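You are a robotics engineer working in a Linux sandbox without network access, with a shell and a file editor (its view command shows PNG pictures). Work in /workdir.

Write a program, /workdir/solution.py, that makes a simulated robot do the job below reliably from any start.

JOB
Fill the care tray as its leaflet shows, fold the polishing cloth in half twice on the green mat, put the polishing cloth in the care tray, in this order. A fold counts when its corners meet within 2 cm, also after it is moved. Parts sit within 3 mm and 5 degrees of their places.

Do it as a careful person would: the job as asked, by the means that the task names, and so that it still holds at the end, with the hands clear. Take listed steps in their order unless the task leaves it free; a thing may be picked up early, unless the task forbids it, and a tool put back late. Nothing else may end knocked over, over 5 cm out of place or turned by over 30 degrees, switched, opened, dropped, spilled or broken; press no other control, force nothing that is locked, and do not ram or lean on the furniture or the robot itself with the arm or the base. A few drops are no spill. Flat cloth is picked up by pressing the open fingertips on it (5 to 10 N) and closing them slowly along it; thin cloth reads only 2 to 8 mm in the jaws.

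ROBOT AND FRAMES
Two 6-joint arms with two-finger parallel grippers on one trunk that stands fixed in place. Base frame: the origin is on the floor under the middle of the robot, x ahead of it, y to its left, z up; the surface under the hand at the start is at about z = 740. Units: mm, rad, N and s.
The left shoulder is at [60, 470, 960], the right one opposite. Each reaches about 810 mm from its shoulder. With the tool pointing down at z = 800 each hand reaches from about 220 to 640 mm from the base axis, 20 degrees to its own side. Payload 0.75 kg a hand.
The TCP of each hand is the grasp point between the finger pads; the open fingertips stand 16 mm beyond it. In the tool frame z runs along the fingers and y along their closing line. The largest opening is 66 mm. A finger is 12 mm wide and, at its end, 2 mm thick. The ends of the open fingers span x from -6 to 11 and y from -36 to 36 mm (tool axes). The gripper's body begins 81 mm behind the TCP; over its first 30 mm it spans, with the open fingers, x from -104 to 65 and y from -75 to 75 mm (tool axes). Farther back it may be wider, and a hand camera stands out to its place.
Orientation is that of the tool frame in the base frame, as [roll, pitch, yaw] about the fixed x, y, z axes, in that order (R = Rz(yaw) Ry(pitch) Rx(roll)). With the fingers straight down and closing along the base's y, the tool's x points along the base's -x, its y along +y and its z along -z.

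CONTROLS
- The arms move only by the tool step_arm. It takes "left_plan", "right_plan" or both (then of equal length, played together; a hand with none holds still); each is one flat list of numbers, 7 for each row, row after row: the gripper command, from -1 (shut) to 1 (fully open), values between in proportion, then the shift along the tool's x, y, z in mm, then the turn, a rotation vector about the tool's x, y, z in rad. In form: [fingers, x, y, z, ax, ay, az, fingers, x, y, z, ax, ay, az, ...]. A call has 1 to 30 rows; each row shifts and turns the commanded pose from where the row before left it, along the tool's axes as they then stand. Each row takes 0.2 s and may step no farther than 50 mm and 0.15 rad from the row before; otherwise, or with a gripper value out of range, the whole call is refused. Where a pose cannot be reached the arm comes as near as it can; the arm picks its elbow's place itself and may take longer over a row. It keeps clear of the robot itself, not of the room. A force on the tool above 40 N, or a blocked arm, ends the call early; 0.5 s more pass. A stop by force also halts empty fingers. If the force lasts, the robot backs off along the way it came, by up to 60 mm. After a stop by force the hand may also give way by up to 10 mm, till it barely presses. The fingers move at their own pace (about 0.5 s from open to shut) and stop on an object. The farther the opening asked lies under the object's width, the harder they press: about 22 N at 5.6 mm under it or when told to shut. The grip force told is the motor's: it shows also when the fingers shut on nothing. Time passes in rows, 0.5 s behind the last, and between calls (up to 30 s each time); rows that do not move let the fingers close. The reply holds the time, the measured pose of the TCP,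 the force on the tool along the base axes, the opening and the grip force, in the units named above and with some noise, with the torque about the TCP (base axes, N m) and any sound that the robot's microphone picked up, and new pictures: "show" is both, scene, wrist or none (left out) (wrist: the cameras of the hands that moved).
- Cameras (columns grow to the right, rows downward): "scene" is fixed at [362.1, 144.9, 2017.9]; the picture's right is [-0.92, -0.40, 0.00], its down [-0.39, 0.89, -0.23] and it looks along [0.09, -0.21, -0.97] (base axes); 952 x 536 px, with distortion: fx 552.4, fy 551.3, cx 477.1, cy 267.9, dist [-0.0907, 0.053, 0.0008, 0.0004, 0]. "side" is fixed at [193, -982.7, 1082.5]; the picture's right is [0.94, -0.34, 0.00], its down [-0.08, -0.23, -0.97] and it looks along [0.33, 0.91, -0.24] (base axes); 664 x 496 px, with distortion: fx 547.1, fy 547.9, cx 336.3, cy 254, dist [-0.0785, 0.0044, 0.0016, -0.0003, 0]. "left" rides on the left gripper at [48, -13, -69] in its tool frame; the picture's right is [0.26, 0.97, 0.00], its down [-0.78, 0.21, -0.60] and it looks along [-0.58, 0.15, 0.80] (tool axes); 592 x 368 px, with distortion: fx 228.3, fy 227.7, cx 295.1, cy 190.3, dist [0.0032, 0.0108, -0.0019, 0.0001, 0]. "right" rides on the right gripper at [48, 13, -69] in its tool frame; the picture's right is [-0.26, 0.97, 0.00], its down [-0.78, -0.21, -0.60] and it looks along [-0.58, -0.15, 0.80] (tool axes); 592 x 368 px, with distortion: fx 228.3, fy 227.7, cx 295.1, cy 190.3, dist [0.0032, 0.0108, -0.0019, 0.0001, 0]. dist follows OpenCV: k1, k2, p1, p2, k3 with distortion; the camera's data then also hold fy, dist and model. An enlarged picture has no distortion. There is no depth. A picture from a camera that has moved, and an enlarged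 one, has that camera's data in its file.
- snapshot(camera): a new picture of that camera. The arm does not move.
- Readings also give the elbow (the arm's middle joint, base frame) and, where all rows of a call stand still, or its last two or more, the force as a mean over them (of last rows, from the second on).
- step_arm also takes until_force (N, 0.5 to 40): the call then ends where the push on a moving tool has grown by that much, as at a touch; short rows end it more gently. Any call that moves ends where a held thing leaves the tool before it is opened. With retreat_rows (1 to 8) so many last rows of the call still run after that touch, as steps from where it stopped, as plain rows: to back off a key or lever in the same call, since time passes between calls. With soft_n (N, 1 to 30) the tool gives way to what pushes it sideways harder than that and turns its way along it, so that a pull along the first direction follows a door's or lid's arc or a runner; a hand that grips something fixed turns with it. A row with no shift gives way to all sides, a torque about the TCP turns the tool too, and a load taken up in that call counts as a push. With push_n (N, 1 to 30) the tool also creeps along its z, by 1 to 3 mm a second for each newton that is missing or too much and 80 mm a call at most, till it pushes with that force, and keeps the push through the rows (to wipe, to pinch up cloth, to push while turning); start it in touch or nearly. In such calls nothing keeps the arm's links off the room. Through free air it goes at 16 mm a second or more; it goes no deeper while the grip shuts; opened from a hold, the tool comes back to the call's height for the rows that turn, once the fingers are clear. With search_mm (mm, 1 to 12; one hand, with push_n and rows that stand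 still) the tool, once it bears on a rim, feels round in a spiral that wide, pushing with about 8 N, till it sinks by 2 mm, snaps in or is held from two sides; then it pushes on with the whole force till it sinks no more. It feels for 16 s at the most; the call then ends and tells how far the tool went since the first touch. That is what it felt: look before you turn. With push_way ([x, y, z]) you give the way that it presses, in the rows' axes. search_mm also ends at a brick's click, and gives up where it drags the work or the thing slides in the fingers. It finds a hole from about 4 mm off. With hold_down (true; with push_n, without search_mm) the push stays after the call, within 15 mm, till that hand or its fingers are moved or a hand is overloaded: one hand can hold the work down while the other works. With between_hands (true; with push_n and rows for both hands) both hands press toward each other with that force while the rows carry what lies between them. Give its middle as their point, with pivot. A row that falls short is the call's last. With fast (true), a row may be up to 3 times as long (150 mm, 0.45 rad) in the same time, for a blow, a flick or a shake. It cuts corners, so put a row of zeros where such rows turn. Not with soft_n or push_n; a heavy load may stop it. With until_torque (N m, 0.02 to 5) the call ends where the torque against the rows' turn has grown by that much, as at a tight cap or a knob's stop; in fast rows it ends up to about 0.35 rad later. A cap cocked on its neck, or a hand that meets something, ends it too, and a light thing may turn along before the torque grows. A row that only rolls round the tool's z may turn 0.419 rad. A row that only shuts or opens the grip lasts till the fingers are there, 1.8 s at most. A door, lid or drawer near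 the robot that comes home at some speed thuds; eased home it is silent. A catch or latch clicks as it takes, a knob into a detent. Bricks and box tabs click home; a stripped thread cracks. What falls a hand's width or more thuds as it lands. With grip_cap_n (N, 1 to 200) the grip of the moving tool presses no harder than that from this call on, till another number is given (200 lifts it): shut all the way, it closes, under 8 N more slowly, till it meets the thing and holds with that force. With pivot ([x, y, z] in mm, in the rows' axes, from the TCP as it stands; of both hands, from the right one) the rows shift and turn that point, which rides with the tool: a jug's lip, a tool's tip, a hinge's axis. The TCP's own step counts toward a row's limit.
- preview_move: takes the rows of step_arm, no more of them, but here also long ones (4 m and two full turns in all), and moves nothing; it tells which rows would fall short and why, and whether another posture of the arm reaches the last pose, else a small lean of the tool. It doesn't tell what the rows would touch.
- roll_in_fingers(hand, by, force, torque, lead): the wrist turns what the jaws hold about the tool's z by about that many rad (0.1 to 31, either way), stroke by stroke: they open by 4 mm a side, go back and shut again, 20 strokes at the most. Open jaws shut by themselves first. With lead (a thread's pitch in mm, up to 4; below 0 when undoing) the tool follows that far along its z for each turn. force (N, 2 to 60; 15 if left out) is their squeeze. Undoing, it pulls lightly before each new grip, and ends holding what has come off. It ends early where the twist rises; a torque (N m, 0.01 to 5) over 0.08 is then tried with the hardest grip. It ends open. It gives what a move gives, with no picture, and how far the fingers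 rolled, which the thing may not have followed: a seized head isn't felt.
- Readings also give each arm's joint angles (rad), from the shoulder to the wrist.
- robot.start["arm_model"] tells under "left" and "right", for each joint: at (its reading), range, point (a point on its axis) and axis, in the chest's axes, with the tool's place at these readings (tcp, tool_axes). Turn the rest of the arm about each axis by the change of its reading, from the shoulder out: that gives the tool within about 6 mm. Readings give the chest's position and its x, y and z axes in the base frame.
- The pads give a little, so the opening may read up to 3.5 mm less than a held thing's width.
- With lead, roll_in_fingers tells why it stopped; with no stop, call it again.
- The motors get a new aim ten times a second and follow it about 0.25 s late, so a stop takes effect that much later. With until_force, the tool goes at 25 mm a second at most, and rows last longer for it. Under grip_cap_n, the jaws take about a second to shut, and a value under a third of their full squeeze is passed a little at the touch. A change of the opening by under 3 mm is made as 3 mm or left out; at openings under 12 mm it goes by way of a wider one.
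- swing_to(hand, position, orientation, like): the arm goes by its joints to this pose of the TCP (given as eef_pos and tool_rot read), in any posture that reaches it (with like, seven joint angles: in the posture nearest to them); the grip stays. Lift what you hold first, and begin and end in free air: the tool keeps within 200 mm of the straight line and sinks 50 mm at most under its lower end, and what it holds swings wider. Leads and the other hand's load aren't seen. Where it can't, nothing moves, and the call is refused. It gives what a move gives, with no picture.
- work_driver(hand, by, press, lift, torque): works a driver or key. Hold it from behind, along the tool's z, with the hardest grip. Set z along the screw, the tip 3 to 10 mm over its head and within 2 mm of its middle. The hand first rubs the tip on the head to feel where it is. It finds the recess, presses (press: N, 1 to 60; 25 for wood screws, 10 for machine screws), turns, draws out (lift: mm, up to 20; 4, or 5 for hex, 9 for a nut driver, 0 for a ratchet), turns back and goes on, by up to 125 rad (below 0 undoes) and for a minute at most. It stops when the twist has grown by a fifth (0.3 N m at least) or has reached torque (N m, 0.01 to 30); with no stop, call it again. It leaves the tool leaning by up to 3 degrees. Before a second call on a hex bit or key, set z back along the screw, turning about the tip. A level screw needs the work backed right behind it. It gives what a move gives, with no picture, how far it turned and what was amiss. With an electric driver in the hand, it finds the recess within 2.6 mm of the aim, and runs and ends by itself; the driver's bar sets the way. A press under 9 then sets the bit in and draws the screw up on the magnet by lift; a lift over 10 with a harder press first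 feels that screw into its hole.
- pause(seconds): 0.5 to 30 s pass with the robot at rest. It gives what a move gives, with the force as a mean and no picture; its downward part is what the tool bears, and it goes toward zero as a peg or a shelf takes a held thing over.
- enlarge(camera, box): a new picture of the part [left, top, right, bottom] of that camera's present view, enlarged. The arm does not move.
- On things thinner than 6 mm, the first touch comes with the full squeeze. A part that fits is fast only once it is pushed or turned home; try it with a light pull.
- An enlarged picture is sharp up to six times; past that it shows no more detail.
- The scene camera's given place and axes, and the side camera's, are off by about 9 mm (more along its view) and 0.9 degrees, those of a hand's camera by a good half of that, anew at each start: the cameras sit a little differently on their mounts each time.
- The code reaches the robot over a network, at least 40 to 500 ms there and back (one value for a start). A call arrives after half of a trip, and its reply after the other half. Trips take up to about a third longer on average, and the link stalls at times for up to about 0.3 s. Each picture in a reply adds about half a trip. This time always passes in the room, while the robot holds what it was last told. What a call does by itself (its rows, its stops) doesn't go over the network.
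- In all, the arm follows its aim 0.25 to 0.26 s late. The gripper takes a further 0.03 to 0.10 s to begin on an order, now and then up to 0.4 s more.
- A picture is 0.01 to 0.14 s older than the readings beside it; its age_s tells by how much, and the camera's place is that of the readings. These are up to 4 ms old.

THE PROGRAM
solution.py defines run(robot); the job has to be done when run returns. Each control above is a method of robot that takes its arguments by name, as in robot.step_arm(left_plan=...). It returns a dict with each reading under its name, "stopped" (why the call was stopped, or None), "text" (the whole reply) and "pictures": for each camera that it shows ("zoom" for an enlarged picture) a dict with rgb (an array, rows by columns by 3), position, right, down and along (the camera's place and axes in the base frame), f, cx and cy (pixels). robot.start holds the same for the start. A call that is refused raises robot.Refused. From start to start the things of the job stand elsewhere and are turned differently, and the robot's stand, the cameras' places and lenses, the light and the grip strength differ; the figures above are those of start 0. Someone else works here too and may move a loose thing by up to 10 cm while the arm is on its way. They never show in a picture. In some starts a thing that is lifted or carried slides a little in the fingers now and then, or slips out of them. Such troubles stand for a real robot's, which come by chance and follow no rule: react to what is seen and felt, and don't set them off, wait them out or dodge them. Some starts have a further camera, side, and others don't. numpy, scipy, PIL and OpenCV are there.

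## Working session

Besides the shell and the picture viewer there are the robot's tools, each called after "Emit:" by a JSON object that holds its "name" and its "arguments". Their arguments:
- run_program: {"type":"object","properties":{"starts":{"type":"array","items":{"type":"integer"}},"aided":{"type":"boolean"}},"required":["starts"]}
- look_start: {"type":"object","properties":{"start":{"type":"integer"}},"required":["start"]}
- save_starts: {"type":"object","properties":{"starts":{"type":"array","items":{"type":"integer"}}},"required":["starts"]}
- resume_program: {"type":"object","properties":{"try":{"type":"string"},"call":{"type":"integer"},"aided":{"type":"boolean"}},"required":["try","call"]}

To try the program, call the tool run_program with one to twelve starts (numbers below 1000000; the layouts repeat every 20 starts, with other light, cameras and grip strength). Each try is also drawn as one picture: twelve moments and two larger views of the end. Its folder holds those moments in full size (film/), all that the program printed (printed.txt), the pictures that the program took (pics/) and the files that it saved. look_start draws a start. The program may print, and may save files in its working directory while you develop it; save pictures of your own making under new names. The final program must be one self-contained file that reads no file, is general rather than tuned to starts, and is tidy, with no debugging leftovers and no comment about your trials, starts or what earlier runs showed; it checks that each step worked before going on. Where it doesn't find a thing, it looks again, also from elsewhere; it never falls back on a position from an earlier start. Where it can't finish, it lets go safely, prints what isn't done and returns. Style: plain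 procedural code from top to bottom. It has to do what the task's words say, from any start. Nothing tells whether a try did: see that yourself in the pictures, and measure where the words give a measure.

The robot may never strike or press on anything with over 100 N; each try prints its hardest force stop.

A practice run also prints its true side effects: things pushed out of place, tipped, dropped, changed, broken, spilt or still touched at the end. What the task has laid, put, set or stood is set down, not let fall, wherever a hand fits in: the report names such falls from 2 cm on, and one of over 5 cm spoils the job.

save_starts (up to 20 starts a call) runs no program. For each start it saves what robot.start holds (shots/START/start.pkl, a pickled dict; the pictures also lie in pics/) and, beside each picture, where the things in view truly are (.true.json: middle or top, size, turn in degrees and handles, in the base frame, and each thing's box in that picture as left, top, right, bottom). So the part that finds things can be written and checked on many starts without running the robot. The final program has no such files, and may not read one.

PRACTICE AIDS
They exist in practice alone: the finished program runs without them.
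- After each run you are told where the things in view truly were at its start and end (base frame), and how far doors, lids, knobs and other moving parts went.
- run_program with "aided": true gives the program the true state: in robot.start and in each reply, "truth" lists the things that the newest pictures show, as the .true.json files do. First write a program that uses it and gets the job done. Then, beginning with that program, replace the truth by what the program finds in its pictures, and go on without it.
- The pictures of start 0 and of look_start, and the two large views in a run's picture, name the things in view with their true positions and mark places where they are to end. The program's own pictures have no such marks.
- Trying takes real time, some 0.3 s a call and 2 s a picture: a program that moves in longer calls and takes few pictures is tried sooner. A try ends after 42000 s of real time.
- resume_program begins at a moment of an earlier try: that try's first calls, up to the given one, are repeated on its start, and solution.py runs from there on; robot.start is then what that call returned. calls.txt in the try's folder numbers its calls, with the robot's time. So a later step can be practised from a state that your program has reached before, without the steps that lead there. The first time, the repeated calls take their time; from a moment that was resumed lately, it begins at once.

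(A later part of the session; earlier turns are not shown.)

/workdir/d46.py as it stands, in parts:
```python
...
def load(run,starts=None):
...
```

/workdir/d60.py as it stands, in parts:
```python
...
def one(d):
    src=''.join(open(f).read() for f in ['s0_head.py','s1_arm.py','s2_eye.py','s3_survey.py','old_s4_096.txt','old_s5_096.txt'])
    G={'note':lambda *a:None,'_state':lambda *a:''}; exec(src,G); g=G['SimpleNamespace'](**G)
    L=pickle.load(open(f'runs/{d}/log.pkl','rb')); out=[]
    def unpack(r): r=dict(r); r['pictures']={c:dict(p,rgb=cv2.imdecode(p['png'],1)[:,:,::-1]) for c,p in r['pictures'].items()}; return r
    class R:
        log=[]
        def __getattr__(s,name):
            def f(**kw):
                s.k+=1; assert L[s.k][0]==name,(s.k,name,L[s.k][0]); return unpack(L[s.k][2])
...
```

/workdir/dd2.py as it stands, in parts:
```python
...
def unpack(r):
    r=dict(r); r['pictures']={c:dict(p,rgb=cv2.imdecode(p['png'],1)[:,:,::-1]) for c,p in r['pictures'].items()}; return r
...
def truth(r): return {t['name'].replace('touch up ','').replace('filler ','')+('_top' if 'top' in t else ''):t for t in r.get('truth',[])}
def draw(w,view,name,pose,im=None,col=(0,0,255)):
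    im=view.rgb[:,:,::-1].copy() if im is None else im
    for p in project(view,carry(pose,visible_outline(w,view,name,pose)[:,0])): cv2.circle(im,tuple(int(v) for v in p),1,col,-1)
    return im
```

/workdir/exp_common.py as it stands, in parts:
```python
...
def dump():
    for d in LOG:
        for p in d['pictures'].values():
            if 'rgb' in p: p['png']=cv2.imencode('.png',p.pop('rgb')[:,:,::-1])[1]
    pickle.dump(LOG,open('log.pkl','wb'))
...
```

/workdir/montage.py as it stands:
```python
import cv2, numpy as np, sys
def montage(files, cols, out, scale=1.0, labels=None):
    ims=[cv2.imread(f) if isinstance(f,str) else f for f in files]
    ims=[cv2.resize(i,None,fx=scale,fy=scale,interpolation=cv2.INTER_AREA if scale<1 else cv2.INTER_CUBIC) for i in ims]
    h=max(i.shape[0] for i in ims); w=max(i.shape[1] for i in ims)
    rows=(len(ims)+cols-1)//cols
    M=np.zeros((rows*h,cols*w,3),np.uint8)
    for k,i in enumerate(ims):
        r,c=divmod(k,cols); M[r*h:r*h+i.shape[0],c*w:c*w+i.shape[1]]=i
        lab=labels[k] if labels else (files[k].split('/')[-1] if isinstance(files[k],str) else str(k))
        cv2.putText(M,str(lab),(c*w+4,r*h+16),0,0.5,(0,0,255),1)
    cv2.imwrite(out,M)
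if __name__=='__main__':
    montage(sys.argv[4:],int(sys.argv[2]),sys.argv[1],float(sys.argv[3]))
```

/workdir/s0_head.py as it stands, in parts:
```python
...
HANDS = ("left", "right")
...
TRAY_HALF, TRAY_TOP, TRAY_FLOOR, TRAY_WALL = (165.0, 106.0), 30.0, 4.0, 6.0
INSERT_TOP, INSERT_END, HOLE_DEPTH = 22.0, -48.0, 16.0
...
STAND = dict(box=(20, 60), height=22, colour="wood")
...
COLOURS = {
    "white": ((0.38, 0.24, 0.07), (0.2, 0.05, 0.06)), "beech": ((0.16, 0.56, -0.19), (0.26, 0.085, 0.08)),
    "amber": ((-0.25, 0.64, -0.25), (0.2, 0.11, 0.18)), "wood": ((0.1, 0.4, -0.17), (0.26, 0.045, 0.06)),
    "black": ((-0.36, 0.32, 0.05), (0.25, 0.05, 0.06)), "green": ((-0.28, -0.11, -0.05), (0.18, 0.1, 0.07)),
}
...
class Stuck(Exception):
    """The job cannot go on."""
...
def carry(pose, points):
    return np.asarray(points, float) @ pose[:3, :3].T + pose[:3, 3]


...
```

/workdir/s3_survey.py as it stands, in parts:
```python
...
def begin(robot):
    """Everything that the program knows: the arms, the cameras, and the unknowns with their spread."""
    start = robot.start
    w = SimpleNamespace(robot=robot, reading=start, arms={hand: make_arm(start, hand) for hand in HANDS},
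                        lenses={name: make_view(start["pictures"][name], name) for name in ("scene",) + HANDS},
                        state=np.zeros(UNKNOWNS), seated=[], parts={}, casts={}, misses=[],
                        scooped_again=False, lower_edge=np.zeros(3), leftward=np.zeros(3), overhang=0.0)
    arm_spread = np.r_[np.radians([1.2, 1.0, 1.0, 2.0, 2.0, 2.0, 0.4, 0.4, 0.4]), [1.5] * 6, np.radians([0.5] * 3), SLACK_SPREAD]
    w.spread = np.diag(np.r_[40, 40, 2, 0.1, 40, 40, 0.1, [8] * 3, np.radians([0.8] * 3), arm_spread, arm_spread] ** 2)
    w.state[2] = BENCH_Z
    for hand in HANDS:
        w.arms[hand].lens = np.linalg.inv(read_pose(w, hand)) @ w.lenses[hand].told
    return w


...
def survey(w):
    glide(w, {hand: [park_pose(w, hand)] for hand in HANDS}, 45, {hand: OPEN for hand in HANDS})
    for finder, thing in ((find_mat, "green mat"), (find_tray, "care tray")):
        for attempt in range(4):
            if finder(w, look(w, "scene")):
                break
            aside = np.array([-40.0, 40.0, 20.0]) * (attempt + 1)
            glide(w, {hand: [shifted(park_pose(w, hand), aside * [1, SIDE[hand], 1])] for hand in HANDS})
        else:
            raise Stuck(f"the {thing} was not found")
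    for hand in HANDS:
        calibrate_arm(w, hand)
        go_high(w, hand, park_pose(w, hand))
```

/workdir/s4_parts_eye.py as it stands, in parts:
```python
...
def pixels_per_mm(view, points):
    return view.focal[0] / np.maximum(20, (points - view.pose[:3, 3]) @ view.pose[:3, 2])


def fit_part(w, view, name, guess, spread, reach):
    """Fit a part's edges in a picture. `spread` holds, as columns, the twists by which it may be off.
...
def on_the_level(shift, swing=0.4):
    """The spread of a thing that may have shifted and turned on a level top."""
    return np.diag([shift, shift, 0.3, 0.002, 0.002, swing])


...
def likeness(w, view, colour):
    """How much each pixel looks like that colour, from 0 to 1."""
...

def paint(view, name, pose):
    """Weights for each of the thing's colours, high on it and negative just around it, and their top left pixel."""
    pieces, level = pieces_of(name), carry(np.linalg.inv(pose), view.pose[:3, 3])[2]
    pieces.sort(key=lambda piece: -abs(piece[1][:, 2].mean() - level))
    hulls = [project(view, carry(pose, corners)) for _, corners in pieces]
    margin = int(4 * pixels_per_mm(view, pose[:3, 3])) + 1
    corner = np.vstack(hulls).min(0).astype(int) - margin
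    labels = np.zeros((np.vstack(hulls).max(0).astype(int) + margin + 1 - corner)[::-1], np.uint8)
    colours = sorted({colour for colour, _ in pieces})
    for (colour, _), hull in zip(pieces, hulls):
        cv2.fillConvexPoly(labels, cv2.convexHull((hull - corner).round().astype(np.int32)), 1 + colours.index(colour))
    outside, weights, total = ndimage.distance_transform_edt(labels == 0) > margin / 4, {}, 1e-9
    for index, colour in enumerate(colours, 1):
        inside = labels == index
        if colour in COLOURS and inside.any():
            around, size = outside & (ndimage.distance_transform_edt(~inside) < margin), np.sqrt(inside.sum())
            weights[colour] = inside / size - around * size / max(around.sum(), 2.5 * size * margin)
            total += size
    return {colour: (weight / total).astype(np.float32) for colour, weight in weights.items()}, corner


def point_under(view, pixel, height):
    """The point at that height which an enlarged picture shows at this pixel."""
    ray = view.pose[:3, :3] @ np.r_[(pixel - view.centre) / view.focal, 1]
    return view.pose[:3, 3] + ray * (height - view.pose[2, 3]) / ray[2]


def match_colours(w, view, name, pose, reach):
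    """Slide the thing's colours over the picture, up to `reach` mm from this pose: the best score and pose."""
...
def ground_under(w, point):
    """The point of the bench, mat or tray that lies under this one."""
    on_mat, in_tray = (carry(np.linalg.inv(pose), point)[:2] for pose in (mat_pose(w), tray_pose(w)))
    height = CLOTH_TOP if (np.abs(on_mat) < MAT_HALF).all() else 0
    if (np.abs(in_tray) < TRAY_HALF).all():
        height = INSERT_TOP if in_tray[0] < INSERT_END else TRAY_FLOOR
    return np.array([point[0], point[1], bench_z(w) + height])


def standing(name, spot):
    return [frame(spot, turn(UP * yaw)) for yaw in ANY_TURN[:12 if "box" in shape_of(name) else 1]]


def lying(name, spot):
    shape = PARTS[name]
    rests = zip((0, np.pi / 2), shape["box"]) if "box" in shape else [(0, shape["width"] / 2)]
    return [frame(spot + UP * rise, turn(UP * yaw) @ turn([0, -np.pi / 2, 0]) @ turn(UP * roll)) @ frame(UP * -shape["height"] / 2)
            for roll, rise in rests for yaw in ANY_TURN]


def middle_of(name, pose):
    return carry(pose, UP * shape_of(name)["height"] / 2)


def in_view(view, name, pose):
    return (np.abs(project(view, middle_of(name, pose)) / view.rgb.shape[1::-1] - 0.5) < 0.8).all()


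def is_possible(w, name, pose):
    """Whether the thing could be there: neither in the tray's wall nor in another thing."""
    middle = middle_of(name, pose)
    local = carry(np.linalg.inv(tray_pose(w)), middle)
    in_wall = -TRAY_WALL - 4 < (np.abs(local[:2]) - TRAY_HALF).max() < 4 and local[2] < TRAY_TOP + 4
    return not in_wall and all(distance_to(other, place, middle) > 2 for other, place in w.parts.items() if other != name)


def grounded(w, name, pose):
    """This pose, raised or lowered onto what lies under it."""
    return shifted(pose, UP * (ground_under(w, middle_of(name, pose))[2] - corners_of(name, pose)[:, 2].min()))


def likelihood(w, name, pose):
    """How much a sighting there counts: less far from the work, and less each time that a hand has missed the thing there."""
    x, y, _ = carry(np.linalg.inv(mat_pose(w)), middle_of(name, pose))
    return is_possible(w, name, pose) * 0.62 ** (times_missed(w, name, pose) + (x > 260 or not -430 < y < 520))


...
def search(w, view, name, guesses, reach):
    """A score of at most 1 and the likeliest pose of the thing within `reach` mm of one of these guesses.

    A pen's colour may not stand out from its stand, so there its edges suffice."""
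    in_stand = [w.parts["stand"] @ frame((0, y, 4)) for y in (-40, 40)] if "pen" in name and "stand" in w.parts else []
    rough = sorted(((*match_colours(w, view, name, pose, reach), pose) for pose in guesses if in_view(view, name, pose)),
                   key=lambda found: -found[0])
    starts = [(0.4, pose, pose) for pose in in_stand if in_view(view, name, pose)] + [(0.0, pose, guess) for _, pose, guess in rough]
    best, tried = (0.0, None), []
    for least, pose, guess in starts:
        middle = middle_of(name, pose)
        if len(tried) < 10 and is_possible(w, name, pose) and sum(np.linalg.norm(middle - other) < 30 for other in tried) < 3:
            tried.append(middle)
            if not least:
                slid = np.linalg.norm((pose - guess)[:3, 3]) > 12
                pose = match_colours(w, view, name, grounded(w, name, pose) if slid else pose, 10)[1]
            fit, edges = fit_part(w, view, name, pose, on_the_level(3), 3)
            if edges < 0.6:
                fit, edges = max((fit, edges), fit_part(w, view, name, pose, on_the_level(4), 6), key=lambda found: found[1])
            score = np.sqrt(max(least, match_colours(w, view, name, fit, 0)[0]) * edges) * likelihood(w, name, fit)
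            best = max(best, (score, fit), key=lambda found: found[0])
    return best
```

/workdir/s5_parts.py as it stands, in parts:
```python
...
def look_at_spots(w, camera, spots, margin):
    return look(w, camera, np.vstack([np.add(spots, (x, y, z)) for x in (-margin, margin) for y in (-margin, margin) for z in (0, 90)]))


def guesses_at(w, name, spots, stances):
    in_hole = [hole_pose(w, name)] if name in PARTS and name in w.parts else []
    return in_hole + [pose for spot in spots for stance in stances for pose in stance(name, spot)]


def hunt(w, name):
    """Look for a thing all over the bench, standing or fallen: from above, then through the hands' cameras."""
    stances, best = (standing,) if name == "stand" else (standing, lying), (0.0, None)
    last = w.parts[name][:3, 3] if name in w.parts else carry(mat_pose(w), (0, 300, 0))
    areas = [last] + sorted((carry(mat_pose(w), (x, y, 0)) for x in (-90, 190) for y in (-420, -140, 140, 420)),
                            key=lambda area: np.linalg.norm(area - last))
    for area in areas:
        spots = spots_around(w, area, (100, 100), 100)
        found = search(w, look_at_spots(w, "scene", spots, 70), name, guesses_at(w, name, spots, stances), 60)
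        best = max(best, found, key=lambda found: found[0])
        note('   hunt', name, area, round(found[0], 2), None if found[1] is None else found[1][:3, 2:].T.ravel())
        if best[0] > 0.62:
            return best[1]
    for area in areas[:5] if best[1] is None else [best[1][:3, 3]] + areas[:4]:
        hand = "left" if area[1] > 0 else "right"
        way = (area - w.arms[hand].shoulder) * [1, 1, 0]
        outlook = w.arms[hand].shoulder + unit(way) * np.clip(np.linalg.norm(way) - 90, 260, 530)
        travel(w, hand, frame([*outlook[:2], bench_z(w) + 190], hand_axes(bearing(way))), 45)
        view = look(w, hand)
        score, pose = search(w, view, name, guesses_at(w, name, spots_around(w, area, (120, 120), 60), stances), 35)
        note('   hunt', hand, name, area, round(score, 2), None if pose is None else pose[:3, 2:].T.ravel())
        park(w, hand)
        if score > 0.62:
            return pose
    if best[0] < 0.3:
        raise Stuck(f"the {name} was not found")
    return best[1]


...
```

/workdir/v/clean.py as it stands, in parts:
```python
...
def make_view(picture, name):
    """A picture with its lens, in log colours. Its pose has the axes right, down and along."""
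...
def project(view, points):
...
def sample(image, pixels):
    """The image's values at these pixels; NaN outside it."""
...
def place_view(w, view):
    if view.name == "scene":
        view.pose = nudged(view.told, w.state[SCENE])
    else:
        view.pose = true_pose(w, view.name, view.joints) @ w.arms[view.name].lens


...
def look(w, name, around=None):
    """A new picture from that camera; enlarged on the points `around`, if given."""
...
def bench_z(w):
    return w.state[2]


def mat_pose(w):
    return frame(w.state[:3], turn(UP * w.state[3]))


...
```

```bash
cd /workdir; mkdir -p bak105; cp s?_*.py bak105/; python3 - <<'E'
import re
def sub(f,a,b,c=1):
    s=open(f).read(); assert s.count(a)>=1,(f,a); open(f,'w').write(s.replace(a,b,c))
f='s4_parts_eye.py'
sub(f,'''def paint(view, name, pose):''','''def mark_changes(w, view):
    """Let "changed since the first look at the bench" count as a colour of the thing sought in this enlarged picture."""
    place_view(w, w.first_look)
    pixels = np.moveaxis(np.indices(view.hidden.shape)[::-1], 0, -1)
    earlier = project(w.first_look, point_under(view, pixels, bench_z(w)))
    low, high = (sample(extreme(w.first_look.log, np.ones((3, 3))), earlier) for extreme in (cv2.erode, cv2.dilate))
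    now = view.log - np.nanmedian(view.log - (low + high) / 2, axis=(0, 1))
    change = np.nan_to_num(np.linalg.norm(now - np.clip(now, low, high), axis=2))
    view.likeness["changed"] = np.clip((change - 0.08) / 0.12, 0, 1).astype(np.float32)


def paint(view, name, pose):''')
sub(f,'''    for index, colour in enumerate(colours, 1):
        inside = labels == index
        if colour in COLOURS and inside.any():
''','''    for index, colour in enumerate(["changed"] + colours):
        inside = labels == index if index else labels > 0
        if (colour in COLOURS or colour in view.likeness) and inside.any():
''')
sub(f,'''def point_under(view, pixel, height):
    """The point at that height which an enlarged picture shows at this pixel."""
    ray = view.pose[:3, :3] @ np.r_[(pixel - view.centre) / view.focal, 1]
    return view.pose[:3, 3] + ray * (height - view.pose[2, 3]) / ray[2]


''','')
sub(f,'''def mark_changes(''','''def point_under(view, pixels, height):
    """The points at that height which an enlarged picture shows at these pixels."""
    rays = (pixels - view.centre) / view.focal @ view.pose[:3, :2].T + view.pose[:3, 2]
    return view.pose[:3, 3] + rays * (height - view.pose[2, 3]) / rays[..., 2:]


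def mark_changes(''')
sub(f,'''    """The point of the bench, mat or tray that lies under this one."""''','''    """The point of the bench, mat, tray or pen stand that lies under this one."""''')
sub(f,'''        height = INSERT_TOP if in_tray[0] < INSERT_END else TRAY_FLOOR
''','''        height = INSERT_TOP if in_tray[0] < INSERT_END else TRAY_FLOOR
    if "stand" in w.parts and (np.abs(carry(np.linalg.inv(w.parts["stand"]), point)[:2]) < STAND["box"]).all():
        height = STAND["height"]
''')
sub(f,'''    starts = [(0.4, pose, pose) for pose in in_stand if in_view(view, name, pose)] + [(0.0, pose, guess) for _, pose, guess in rough]
    best, tried = (0.0, None), []
    for least, pose, guess in starts:
''','''    starts = [(0.4, pose) for pose in in_stand if in_view(view, name, pose)]
    starts += [(0.0, grounded(w, name, pose) if np.linalg.norm((pose - guess)[:3, 3]) > 12 else pose) for _, pose, guess in rough]
    best, tried = (0.0, None), []
    for least, pose in starts:
''')
sub(f,'''            if not least:
                slid = np.linalg.norm((pose - guess)[:3, 3]) > 12
                pose = match_colours(w, view, name, grounded(w, name, pose) if slid else pose, 10)[1]
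''','''            pose = pose if least else match_colours(w, view, name, pose, 10)[1]
''')
f='s3_survey.py'
sub(f,'''            raise Stuck(f"the {thing} was not found")
    for hand in HANDS:''','''            raise Stuck(f"the {thing} was not found")
    w.first_look = look(w, "scene")
    for hand in HANDS:''')
sub(f,"seated=[], parts={}, casts={}, misses=[],","seated=[], parts={}, casts={}, misses=[], first_look=None,")
f='s5_parts.py'
sub(f,'''        found = search(w, look_at_spots(w, "scene", spots, 70), name, guesses_at(w, name, spots, stances), 60)
''','''        view = look_at_spots(w, "scene", spots, 70)
        if name in w.parts:
            mark_changes(w, view)
        found = search(w, view, name, guesses_at(w, name, spots, stances), 60)
''')
E
cat > d88.py <<'E'
from dd2 import *
import time
ims=[]
for d in sys.argv[1:]:
    back,OUT=pickle.load(open(f'v/hs_105_start{d}.pkl','rb')); seen=set()
    for o in OUT:
        w=SimpleNamespace(**pickle.loads(o['w'])); name=o['name']
        t=truth(o['reply']).get(name); m=truth(back).get('green mat_top')['top']
        c=None if t is None else carry(mat_pose(w),np.array(t['centre'],float)-m+[0,0,2])
        key=(name,None if c is None else tuple((c/30).round()),tuple((np.mean([g[:3,3] for g in o['guesses']],0)/100).round()))
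        if key in seen: continue
        seen.add(key)
        w.first_look=make_view(unpack(back)['pictures']['scene'],'scene')
        v=make_view(unpack(o['reply'])['pictures']['zoom'],'scene'); place_view(w,v)
        t0=time.time(); mark_changes(w,v); r=search(w,v,name,o['guesses'],o['reach'])
        err=lambda r:'   -' if r[1] is None or c is None else f'{np.linalg.norm(middle_of(name,r[1])-c):4.0f}'
        print(d,o['hunt'],o['k'],name[:11].ljust(11),f"old {o['old'][0]:.2f} {err(o['old'])} new {r[0]:.2f} {err(r)}", '' if r[1] is None else 'S' if r[1][2,2]>.9 else 'L',f'{time.time()-t0:.1f}s')
        if c is not None and len(ims)<12 and (r[0]<.62): ims+=[cv2.resize(draw(w,v,name,r[1]) if r[1] is not None else v.rgb[:,:,::-1],(600,338)),cv2.resize(cv2.cvtColor((v.likeness['changed']*255).astype(np.uint8),cv2.COLOR_GRAY2BGR),(600,338))]
if ims: montage(ims,4,f'v/a{sys.argv[1]}.png')
E
python3 d88.py 460 465 481 482 488 > v/o1.txt 2>&1 & python3 d88.py 483 487 493 > v/o2.txt 2>&1; wait; cat v/o1.txt v/o2.txt | awk '$9!="-" || $11>0.3' | cut -c1-100
```

```text
460 1 120 oil bottle  old 0.79    0 new 0.69    0 S 1.9s
460 2 200 white pen   old 0.41   93 new 0.60    2 L 1.4s
460 2 201 white pen   old 0.31   57 new 0.58    2 L 1.3s
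460 2 202 white pen   old 0.47  215 new 0.59    2 L 1.4s
460 2 203 white pen   old 0.41   93 new 0.56    3 L 1.4s
460 2 204 white pen   old 0.42  301 new 0.43   27 L 1.5s
460 2 205 white pen   old 0.49  469 new 0.39  536 L 1.4s
460 2 206 white pen   old 0.49  424 new 0.31   67 S 1.4s
460 2 207 white pen   old 0.50  650 new 0.33  576 L 1.3s
460 2 208 white pen   old 0.43  654 new 0.20  567 L 1.4s
460 3 227 white pen   old 0.48  512 new 0.18  807 S 1.4s
460 4 254 white pen   old 0.48  512 new 0.20  557 L 1.4s
460 5 281 white pen   old 0.30  513 new 0.26  560 L 1.4s
460 6 308 white pen   old 0.47  612 new 0.38  530 L 1.4s
460 8 366 white pen   old 0.46  259 new 0.26   52 L 1.6s
465 1 125 oil bottle  old 0.82    2 new 0.63    2 L 2.3s
481 1 64 polish tin  old 0.70    0 new 0.45    0 S 2.5s
481 2 76 polish tin  old 0.70    0 new 0.56    0 S 2.5s
481 3 130 wax brush   old 0.62    2 new 0.62    2 S 2.8s
481 3 131 wax brush   old 0.37  285 new 0.27  321 L 2.8s
481 3 132 wax brush   old 0.62    2 new 0.62    2 S 2.8s
481 4 320 white stick old 0.76    1 new 0.62    1 L 2.5s
481 5 345 white stick old 0.63    2 new 0.57    2 S 2.6s
482 1 77 polish tin  old 0.73    2 new 0.61    2 S 2.5s
482 3 130 wax brush   old 0.90    2 new 0.70    2 L 2.6s
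482 4 142 wax brush   old 0.88    2 new 0.67    2 L 2.6s
482 5 213 beech pen   old 0.68    1 new 0.47    1 L 2.0s
482 6 255 white pen   old 0.74    2 new 0.44   67 S 1.9s
488 1 105 wax brush   old 0.76    1 new 0.61    1 S 2.3s
488 2 146 oil bottle  old 0.65    2 new 0.53    2 S 2.5s
488 3 175 beech pen   old 0.86    1 new 0.54    1 L 1.9s
488 4 217 white pen   old 0.91    1 new 0.54    2 L 1.7s
488 5 229 white pen   old 0.90    1 new 0.58    1 L 1.8s
488 6 271 beech stick old 0.96    1 new 0.74    1 L 1.7s
483 1 76 polish tin  old 0.84    1 new 0.68    1 S 1.6s
483 2 164 beech pen   old 0.86    2 new 0.56    2 L 1.4s
483 3 188 beech pen   old 0.42   62 new 0.45   57 L 1.2s
483 3 189 beech pen   old 0.54   46 new 0.36    1 L 1.3s
483 3 190 beech pen   old 0.48   46 new 0.46   57 L 1.3s
483 3 191 beech pen   old 0.32  448 new 0.35   58 S 1.3s
483 3 192 beech pen   old 0.24  407 new 0.34   57 S 1.3s
483 3 193 beech pen   old 0.35  456 new 0.30  507 S 1.4s
483 3 194 beech pen   old 0.43  452 new 0.30  507 S 1.5s
483 3 195 beech pen   old 0.48  561 new 0.30  507 S 1.5s
483 3 196 beech pen   old 0.31  716 new 0.30  507 S 1.5s
483 4 218 beech pen   old 0.43   61 new 0.45   57 L 1.4s
483 5 249 beech pen   old 0.34  456 new 0.30  507 S 1.5s
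483 6 276 beech pen   old 0.36  435 new 0.32  471 L 1.3s
483 7 303 beech pen   old 0.37   52 new 0.46   57 L 1.4s
487 1 64 polish tin  old 0.45  209 new 0.31  209 L 1.7s
487 1 65 polish tin  old 0.43  209 new 0.32   11 S 1.7s
487 1 66 polish tin  old 0.36  474 new 0.24  474 L 1.6s
487 1 67 polish tin  old 0.31  358 new 0.22  356 L 1.7s
487 1 68 polish tin  old 0.35   10 new 0.31   11 S 1.7s
487 1 69 polish tin  old 0.35  482 new 0.25  482 L 1.7s
487 1 70 polish tin  old 0.21  278 new 0.14  438 S 1.7s
487 1 71 polish tin  old 0.27  670 new 0.20  675 S 1.6s
487 1 72 polish tin  old 0.24  683 new 0.16  696 S 1.7s
487 3 128 polish tin  old 0.32  453 new 0.23  315 L 1.7s
487 4 159 polish tin  old 0.27  181 new 0.22    1 L 1.7s
487 7 252 polish tin  old 0.33  453 new 0.24  448 L 1.7s
493 1 94 wax brush   old 0.89    2 new 0.70    2 L 2.3s
493 2 208 white pen   old 0.83    3 new 0.70    3 S 1.7s
493 3 237 beech stick old 0.85    1 new 0.66    1 L 1.9s
493 4 282 beech stick old 0.82    2 new 0.63    2 L 1.8s
493 5 326 white stick old 0.74    2 new 0.74    2 S 1.8s
```

```bash
cd /workdir; python3 -c "
import cv2
a=cv2.imread('v/a483.png'); b=cv2.imread('v/a460.png'); import numpy as np
im=np.vstack([a[:676],b[:338]]); cv2.imwrite('v/a.png',cv2.resize(im,None,fx=.75,fy=.75,interpolation=cv2.INTER_AREA))"
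```

```text
(no output)
```

View /workdir/v/a.png

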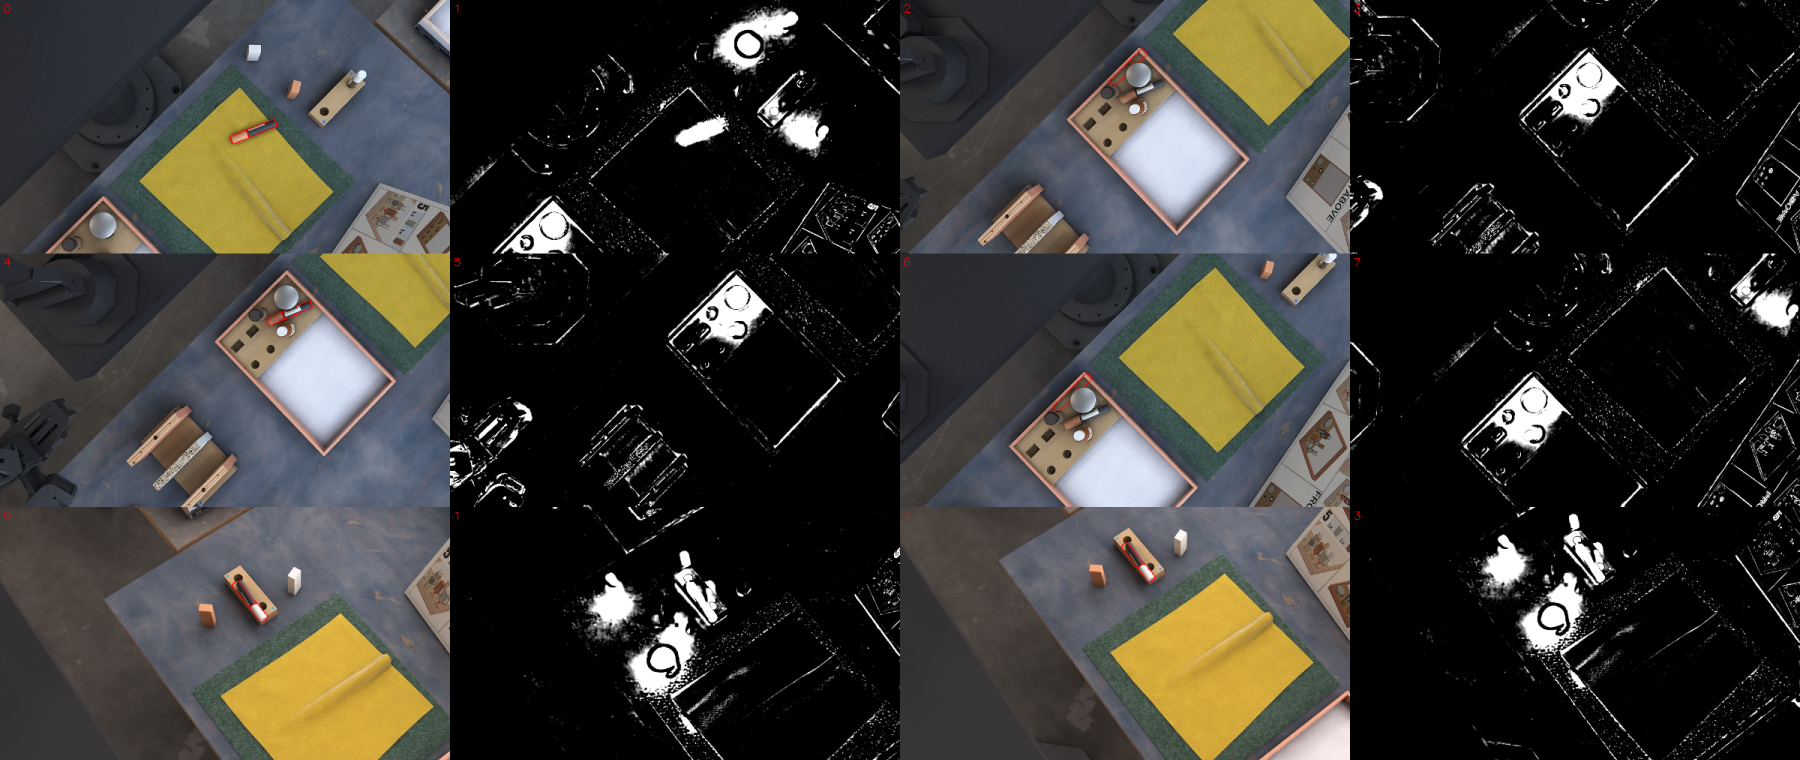

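```bash
cd /workdir; python3 - <<'E'
def sub(f,a,b,c=1):
    s=open(f).read(); assert s.count(a)>=1,(f,a); open(f,'w').write(s.replace(a,b,c))
f='s4_parts_eye.py'
sub(f,'''    for index, colour in enumerate(["changed"] + colours):
        inside = labels == index if index else labels > 0
        if (colour in COLOURS or colour in view.likeness) and inside.any():
''','''    for index, colour in enumerate(colours, 1):
        inside = labels == index
        if colour in COLOURS and inside.any():
''')
sub(f,'''def mark_changes(w, view):
    """Let "changed since the first look at the bench" count as a colour of the thing sought in this enlarged picture."""''',
'''def favour_changes(w, view):
    """In this enlarged picture, let colours count most where it differs from the first look at the bench."""''')
sub(f,'''    view.likeness["changed"] = np.clip((change - 0.08) / 0.12, 0, 1).astype(np.float32)
''','''    size = int(5 * pixels_per_mm(view, mat_pose(w)[:3, 3])) | 1
    change = ndimage.grey_opening(ndimage.grey_closing(np.clip((change - 0.12) / 0.15, 0, 1), size), size)
    for colour in COLOURS:
        view.likeness[colour] = (likeness(w, view, colour) * (0.35 + 0.4 * change) + 0.25 * change).astype(np.float32)
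    view.change = change  # DEV
''')
sub('s5_parts.py','mark_changes','favour_changes')
sub('d88.py','mark_changes','favour_changes'); sub('d88.py',"v.likeness['changed']","v.change")
E
python3 d88.py 460 465 481 482 488 > v/o1.txt 2>&1 & python3 d88.py 483 487 493 > v/o2.txt 2>&1; wait; cat v/o1.txt v/o2.txt | awk '$8<15 || $11<15 || $10>0.35' | cut -c1-100
```

```text
460 1 120 oil bottle  old 0.79    0 new 0.75    0 S 1.7s
460 2 200 white pen   old 0.41   93 new 0.64    2 L 1.2s
460 2 201 white pen   old 0.31   57 new 0.62    2 L 1.2s
460 2 202 white pen   old 0.47  215 new 0.62    2 L 1.2s
460 2 203 white pen   old 0.41   93 new 0.53    4 L 1.3s
460 2 204 white pen   old 0.42  301 new 0.45   28 L 1.3s
460 2 205 white pen   old 0.49  469 new 0.36  506 S 1.2s
460 6 308 white pen   old 0.47  612 new 0.41  507 S 1.2s
465 1 125 oil bottle  old 0.82    2 new 0.73    2 L 1.9s
481 1 64 polish tin  old 0.70    0 new 0.52    0 S 1.9s
481 2 76 polish tin  old 0.70    0 new 0.63    0 S 1.9s
481 3 130 wax brush   old 0.62    2 new 0.63    2 S 2.2s
481 3 132 wax brush   old 0.62    2 new 0.64    2 S 2.3s
481 4 320 white stick old 0.76    1 new 0.71    1 L 1.7s
481 5 345 white stick old 0.63    2 new 0.60    2 S 1.9s
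482 1 77 polish tin  old 0.73    2 new 0.70    2 S 2.0s
482 3 130 wax brush   old 0.90    2 new 0.80    2 L 2.1s
482 4 142 wax brush   old 0.88    2 new 0.77    2 L 2.2s
482 5 213 beech pen   old 0.68    1 new 0.61    1 L 1.7s
482 6 255 white pen   old 0.74    2 new 0.64    2 L 1.6s
488 1 105 wax brush   old 0.76    1 new 0.70    1 S 2.0s
488 2 146 oil bottle  old 0.65    2 new 0.63    2 S 2.1s
488 3 175 beech pen   old 0.86    1 new 0.74    1 L 1.4s
488 4 217 white pen   old 0.91    1 new 0.77    2 L 1.4s
488 5 229 white pen   old 0.90    1 new 0.80    1 L 1.4s
488 6 271 beech stick old 0.96    1 new 0.87    1 L 1.4s
483 1 76 polish tin  old 0.84    1 new 0.76    1 S 1.4s
483 2 164 beech pen   old 0.86    2 new 0.75    2 L 1.3s
483 3 188 beech pen   old 0.42   62 new 0.45   77 S 1.2s
483 3 189 beech pen   old 0.54   46 new 0.50   46 S 1.2s
483 3 190 beech pen   old 0.48   46 new 0.43   77 S 1.2s
483 3 191 beech pen   old 0.32  448 new 0.43   57 S 1.1s
483 3 192 beech pen   old 0.24  407 new 0.43   57 S 1.2s
483 4 218 beech pen   old 0.43   61 new 0.43   77 S 1.2s
483 7 303 beech pen   old 0.37   52 new 0.42   77 S 1.2s
487 1 65 polish tin  old 0.43  209 new 0.37   11 S 1.5s
487 1 68 polish tin  old 0.35   10 new 0.36   11 S 1.5s
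487 4 159 polish tin  old 0.27  181 new 0.22   11 S 1.5s
493 1 94 wax brush   old 0.89    2 new 0.79    2 L 1.8s
493 2 208 white pen   old 0.83    3 new 0.80    3 S 1.4s
493 3 237 beech stick old 0.85    1 new 0.77    1 L 1.4s
493 4 282 beech stick old 0.82    2 new 0.73    2 L 1.4s
493 5 326 white stick old 0.74    2 new 0.75    2 S 1.4s
```

```bash
cd /workdir; cat > d89.py <<'E'
from dd2 import *
ims=[]
for d,k in (('487',65),('483',189),('483',188)):
    back,OUT=pickle.load(open(f'v/hs_105_start{d}.pkl','rb')); o=next(o for o in OUT if o['k']==k)
    w=SimpleNamespace(**pickle.loads(o['w'])); name=o['name']; t=truth(o['reply'])[name]; m=truth(back).get('green mat_top')['top']; print(t)
    c=carry(mat_pose(w),np.array(t['centre'],float)-m+[0,0,2])
    w.first_look=make_view(unpack(back)['pictures']['scene'],'scene')
    v=make_view(unpack(o['reply'])['pictures']['zoom'],'scene'); place_view(w,v); favour_changes(w,v); R=[]
    for g in standing(name,ground_under(w,c))+lying(name,ground_under(w,c)):
        s,p=match_colours(w,v,name,g,10); f,e=max(fit_part(w,v,name,p,on_the_level(3),3),fit_part(w,v,name,p,on_the_level(4),6),key=lambda x:x[1]); s2=match_colours(w,v,name,f,0)[0]
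        R.append((np.sqrt(max(s2,0)*e),s,s2,e,f))
    R.sort(key=lambda r:-r[0])
    for r in R[:4]: print(np.round(r[:4],2),r[4][:3,2],middle_of(name,r[4])-c,is_possible(w,name,r[4]))
    px=project(v,c).astype(int); im=draw(w,v,name,R[0][4])
    for i in (im,cv2.cvtColor((v.likeness['green' if 'tin' in name else 'beech']*255).astype(np.uint8),cv2.COLOR_GRAY2BGR)): ims.append(cv2.resize(cv2.getRectSubPix(i,(160,160),tuple(map(float,px))),(400,400)))
montage(ims,4,'v/a.png')
E
python3 d89.py
```

```text
{'name': 'polish tin', 'centre': [406.0, 333.0, 765.0], 'size': [51.0, 51.0, 36.0], 'yaw': -104.0, 'tilt': 89, 'foot_top_z': [729.0, 801.0]}
[0.39 0.2  0.18 0.82] [ 0.97 -0.26  0.  ] [ 1.17 -0.2  -0.  ] True
[0.37 0.18 0.19 0.7 ] [ 0.97 -0.23  0.  ] [0.77 0.45 0.01] True
[0.36 0.26 0.25 0.51] [-0.97  0.25  0.  ] [ 8.78 -1.74  0.01] True
[0.35 0.35 0.34 0.37] [0. 0. 1.] [ 7.65 -3.82 -7.  ] True
{'name': 'beech touch up pen', 'centre': [376.0, -222.0, 770.0], 'size': [17.0, 17.0, 96.0], 'yaw': 158.0, 'tilt': 89, 'foot_top_z': [758.0, 783.0]}
[0.51 0.31 0.31 0.83] [-0.39 -0.92 -0.  ] [ 0.26 -0.03 -0.01] True
[0.39 0.28 0.29 0.53] [-0.3  -0.96 -0.  ] [-3.23  1.11 -0.01] True
[0.38 0.31 0.33 0.43] [ 0. -0.  1.] [ -2.88 -10.24  40.  ] True
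[0.3  0.32 0.34 0.27] [-0.7  -0.71  0.  ] [ 8.65 -5.75  0.01] True
{'name': 'beech touch up pen', 'centre': [376.0, -222.0, 770.0], 'size': [17.0, 17.0, 96.0], 'yaw': 158.0, 'tilt': 89, 'foot_top_z': [758.0, 783.0]}
[0.5  0.3  0.31 0.81] [-0.39 -0.92  0.  ] [ 0.32 -0.14 -0.  ] True
[0.42 0.31 0.33 0.54] [ 0. -0.  1.] [ -2.9  -10.28  40.  ] True
[0.32 0.29 0.24 0.43] [-0.24 -0.97 -0.  ] [-4.05  3.68 -0.01] False
[0.28 0.25 0.25 0.31] [-0.7  -0.72  0.  ] [ 8.92 -5.82  0.01] True
```

View /workdir/v/a.png

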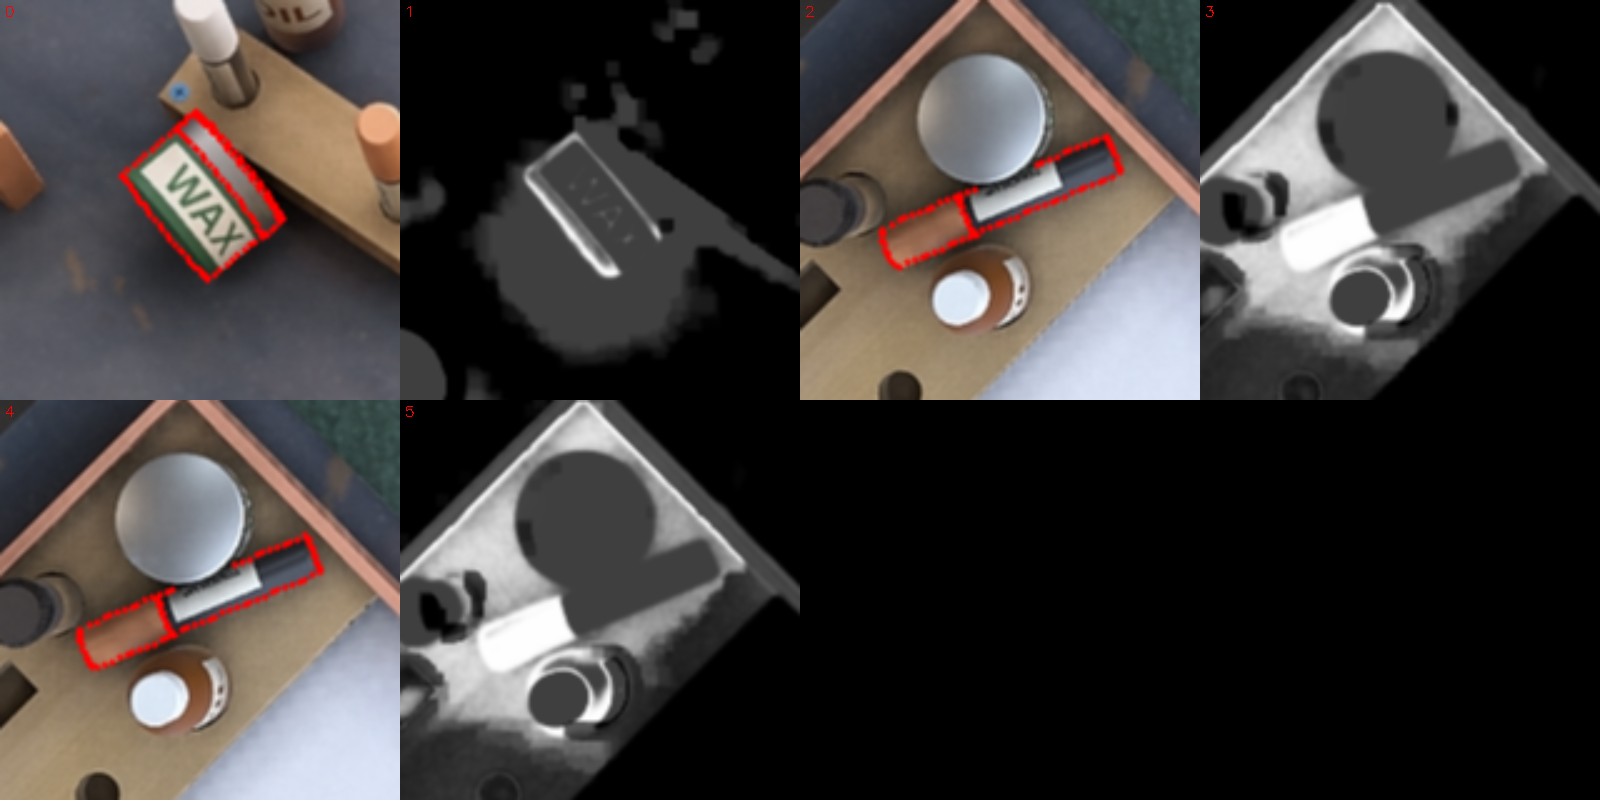

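```bash
cd /workdir; cat > d90.py <<'E'
from dd2 import *
import time
RES=[]
for d in sys.argv[1:]:
    back,OUT=pickle.load(open(f'v/hs_105_start{d}.pkl','rb')); seen=set()
    for o in OUT:
        w=SimpleNamespace(**pickle.loads(o['w'])); name=o['name']; w.misses=[]
        t=truth(o['reply']).get(name); m=truth(back).get('green mat_top')['top']
        c=None if t is None else carry(mat_pose(w),np.array(t['centre'],float)-m+[0,0,2])
        key=(name,None if c is None else tuple((c/30).round()),tuple((np.mean([g[:3,3] for g in o['guesses']],0)/100).round()))
        if key in seen: continue
        seen.add(key)
        w.first_look=make_view(unpack(back)['pictures']['scene'],'scene')
        v=make_view(unpack(o['reply'])['pictures']['zoom'],'scene'); place_view(w,v); favour_changes(w,v); t0=time.time()
        rough=sorted(((*match_colours(w,v,name,p,60),p) for p in o['guesses'] if in_view(v,name,p)),key=lambda f:-f[0]); tried=[]; R=[]
        for s,p,g in rough:
            p=grounded(w,name,p) if np.linalg.norm((p-g)[:3,3])>12 else p
            if len(tried)<90 and is_possible(w,name,p) and all(np.abs((p-q)[:3,2:]*[30,1]).max()>4 for q in tried):
                tried.append(p); p=match_colours(w,v,name,p,10)[1]
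                f,e=fit_part(w,v,name,p,on_the_level(3),3)
                if e<.6: f,e=max((f,e),fit_part(w,v,name,p,on_the_level(4),6),key=lambda x:x[1])
                R.append((max(0,match_colours(w,v,name,f,0)[0]),e,likelihood(w,name,f),999 if c is None else np.linalg.norm(middle_of(name,f)-c),f[2,2],0 if t is None else t.get('tilt',0)))
        RES.append((d,o['k'],name,np.array(R),time.time()-t0))
pickle.dump(RES,open(f'v/d90_{sys.argv[1]}.pkl','wb'))
E
python3 d90.py 460 465 481 482 488 > v/o1.txt 2>&1 & python3 d90.py 483 487 493 > v/o2.txt 2>&1; wait; cat v/o1.txt v/o2.txt | tail -5
cat > d91.py <<'E'
import pickle,numpy as np
RES=pickle.load(open('v/d90_460.pkl','rb'))+pickle.load(open('v/d90_483.pkl','rb'))
print('time',np.mean([r[4] for r in RES]),max(r[4] for r in RES))
for a,b in ((.5,.5),(.33,.67),(.25,.75),(.25,1),(.2,1),(.15,1)):
    T=[];F=[]
    for d,k,name,R,_ in RES:
        if not len(R): continue
        s=R[:,0]**a*R[:,1]**b*R[:,2]; ok=(R[:,3]<4)&((R[:,4]>.9)==(R[:,5]<30)); far=R[:,3]>14
        if ok.any(): T.append((round(s[ok].max(),2),d,k,int(np.flatnonzero(ok)[s[ok].argmax()])))
        if far.any(): F.append((round(s[far].max(),2),d,k))
    print(a,b,'T',[t for t in sorted(T)[:7]],'\n     F',sorted(F)[::-1][:6])
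E
python3 d91.py | sed 's/np.float64//g'
```

```text
time 6.769237381039244 9.125598669052124
0.5 0.5 T [((0.37), '487', 68, 14), ((0.37), '487', 159, 21), ((0.38), '487', 65, 11), ((0.5), '483', 189, 9), ((0.52), '481', 64, 0), ((0.55), '481', 345, 0), ((0.59), '460', 203, 5)] 
     F [((0.57), '482', 255), ((0.56), '488', 229), ((0.55), '483', 164), ((0.52), '488', 217), ((0.5), '483', 189), ((0.48), '488', 175)]
0.33 0.67 T [((0.46), '487', 159, 21), ((0.47), '487', 68, 14), ((0.5), '487', 65, 11), ((0.54), '481', 345, 0), ((0.56), '460', 203, 5), ((0.58), '481', 64, 0), ((0.59), '483', 189, 9)] 
     F [((0.55), '482', 255), ((0.54), '483', 189), ((0.52), '488', 229), ((0.52), '483', 164), ((0.51), '483', 303), ((0.49), '483', 188)]
0.25 0.75 T [((0.51), '487', 159, 21), ((0.52), '487', 68, 14), ((0.54), '481', 345, 0), ((0.55), '460', 203, 5), ((0.56), '487', 65, 11), ((0.58), '460', 201, 1), ((0.59), '460', 202, 0)] 
     F [((0.56), '483', 189), ((0.54), '482', 255), ((0.53), '483', 303), ((0.51), '488', 229), ((0.51), '483', 218), ((0.51), '483', 190)]
0.25 1 T [((0.46), '481', 345, 0), ((0.47), '460', 203, 5), ((0.47), '487', 159, 21), ((0.48), '487', 68, 14), ((0.5), '460', 201, 1), ((0.53), '460', 202, 9), ((0.53), '487', 65, 11)] 
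     F [((0.5), '483', 189), ((0.47), '483', 303), ((0.46), '482', 255), ((0.45), '483', 190), ((0.45), '483', 188), ((0.44), '483', 218)]
0.2 1 T [((0.48), '460', 203, 5), ((0.48), '481', 345, 0), ((0.51), '460', 201, 1), ((0.51), '487', 159, 21), ((0.52), '487', 68, 14), ((0.54), '460', 200, 1), ((0.57), '460', 202, 9)] 
     F [((0.52), '483', 189), ((0.49), '483', 303), ((0.48), '483', 190), ((0.48), '483', 188), ((0.47), '483', 218), ((0.47), '482', 255)]
0.15 1 T [((0.49), '460', 203, 5), ((0.49), '481', 345, 0), ((0.52), '460', 201, 1), ((0.55), '487', 159, 21), ((0.56), '487', 68, 14), ((0.57), '460', 200, 29), ((0.59), '481', 130, 0)] 
     F [((0.55), '483', 189), ((0.52), '483', 303), ((0.51), '483', 190), ((0.51), '483', 188), ((0.49), '483', 218), ((0.48), '482', 255)]
```

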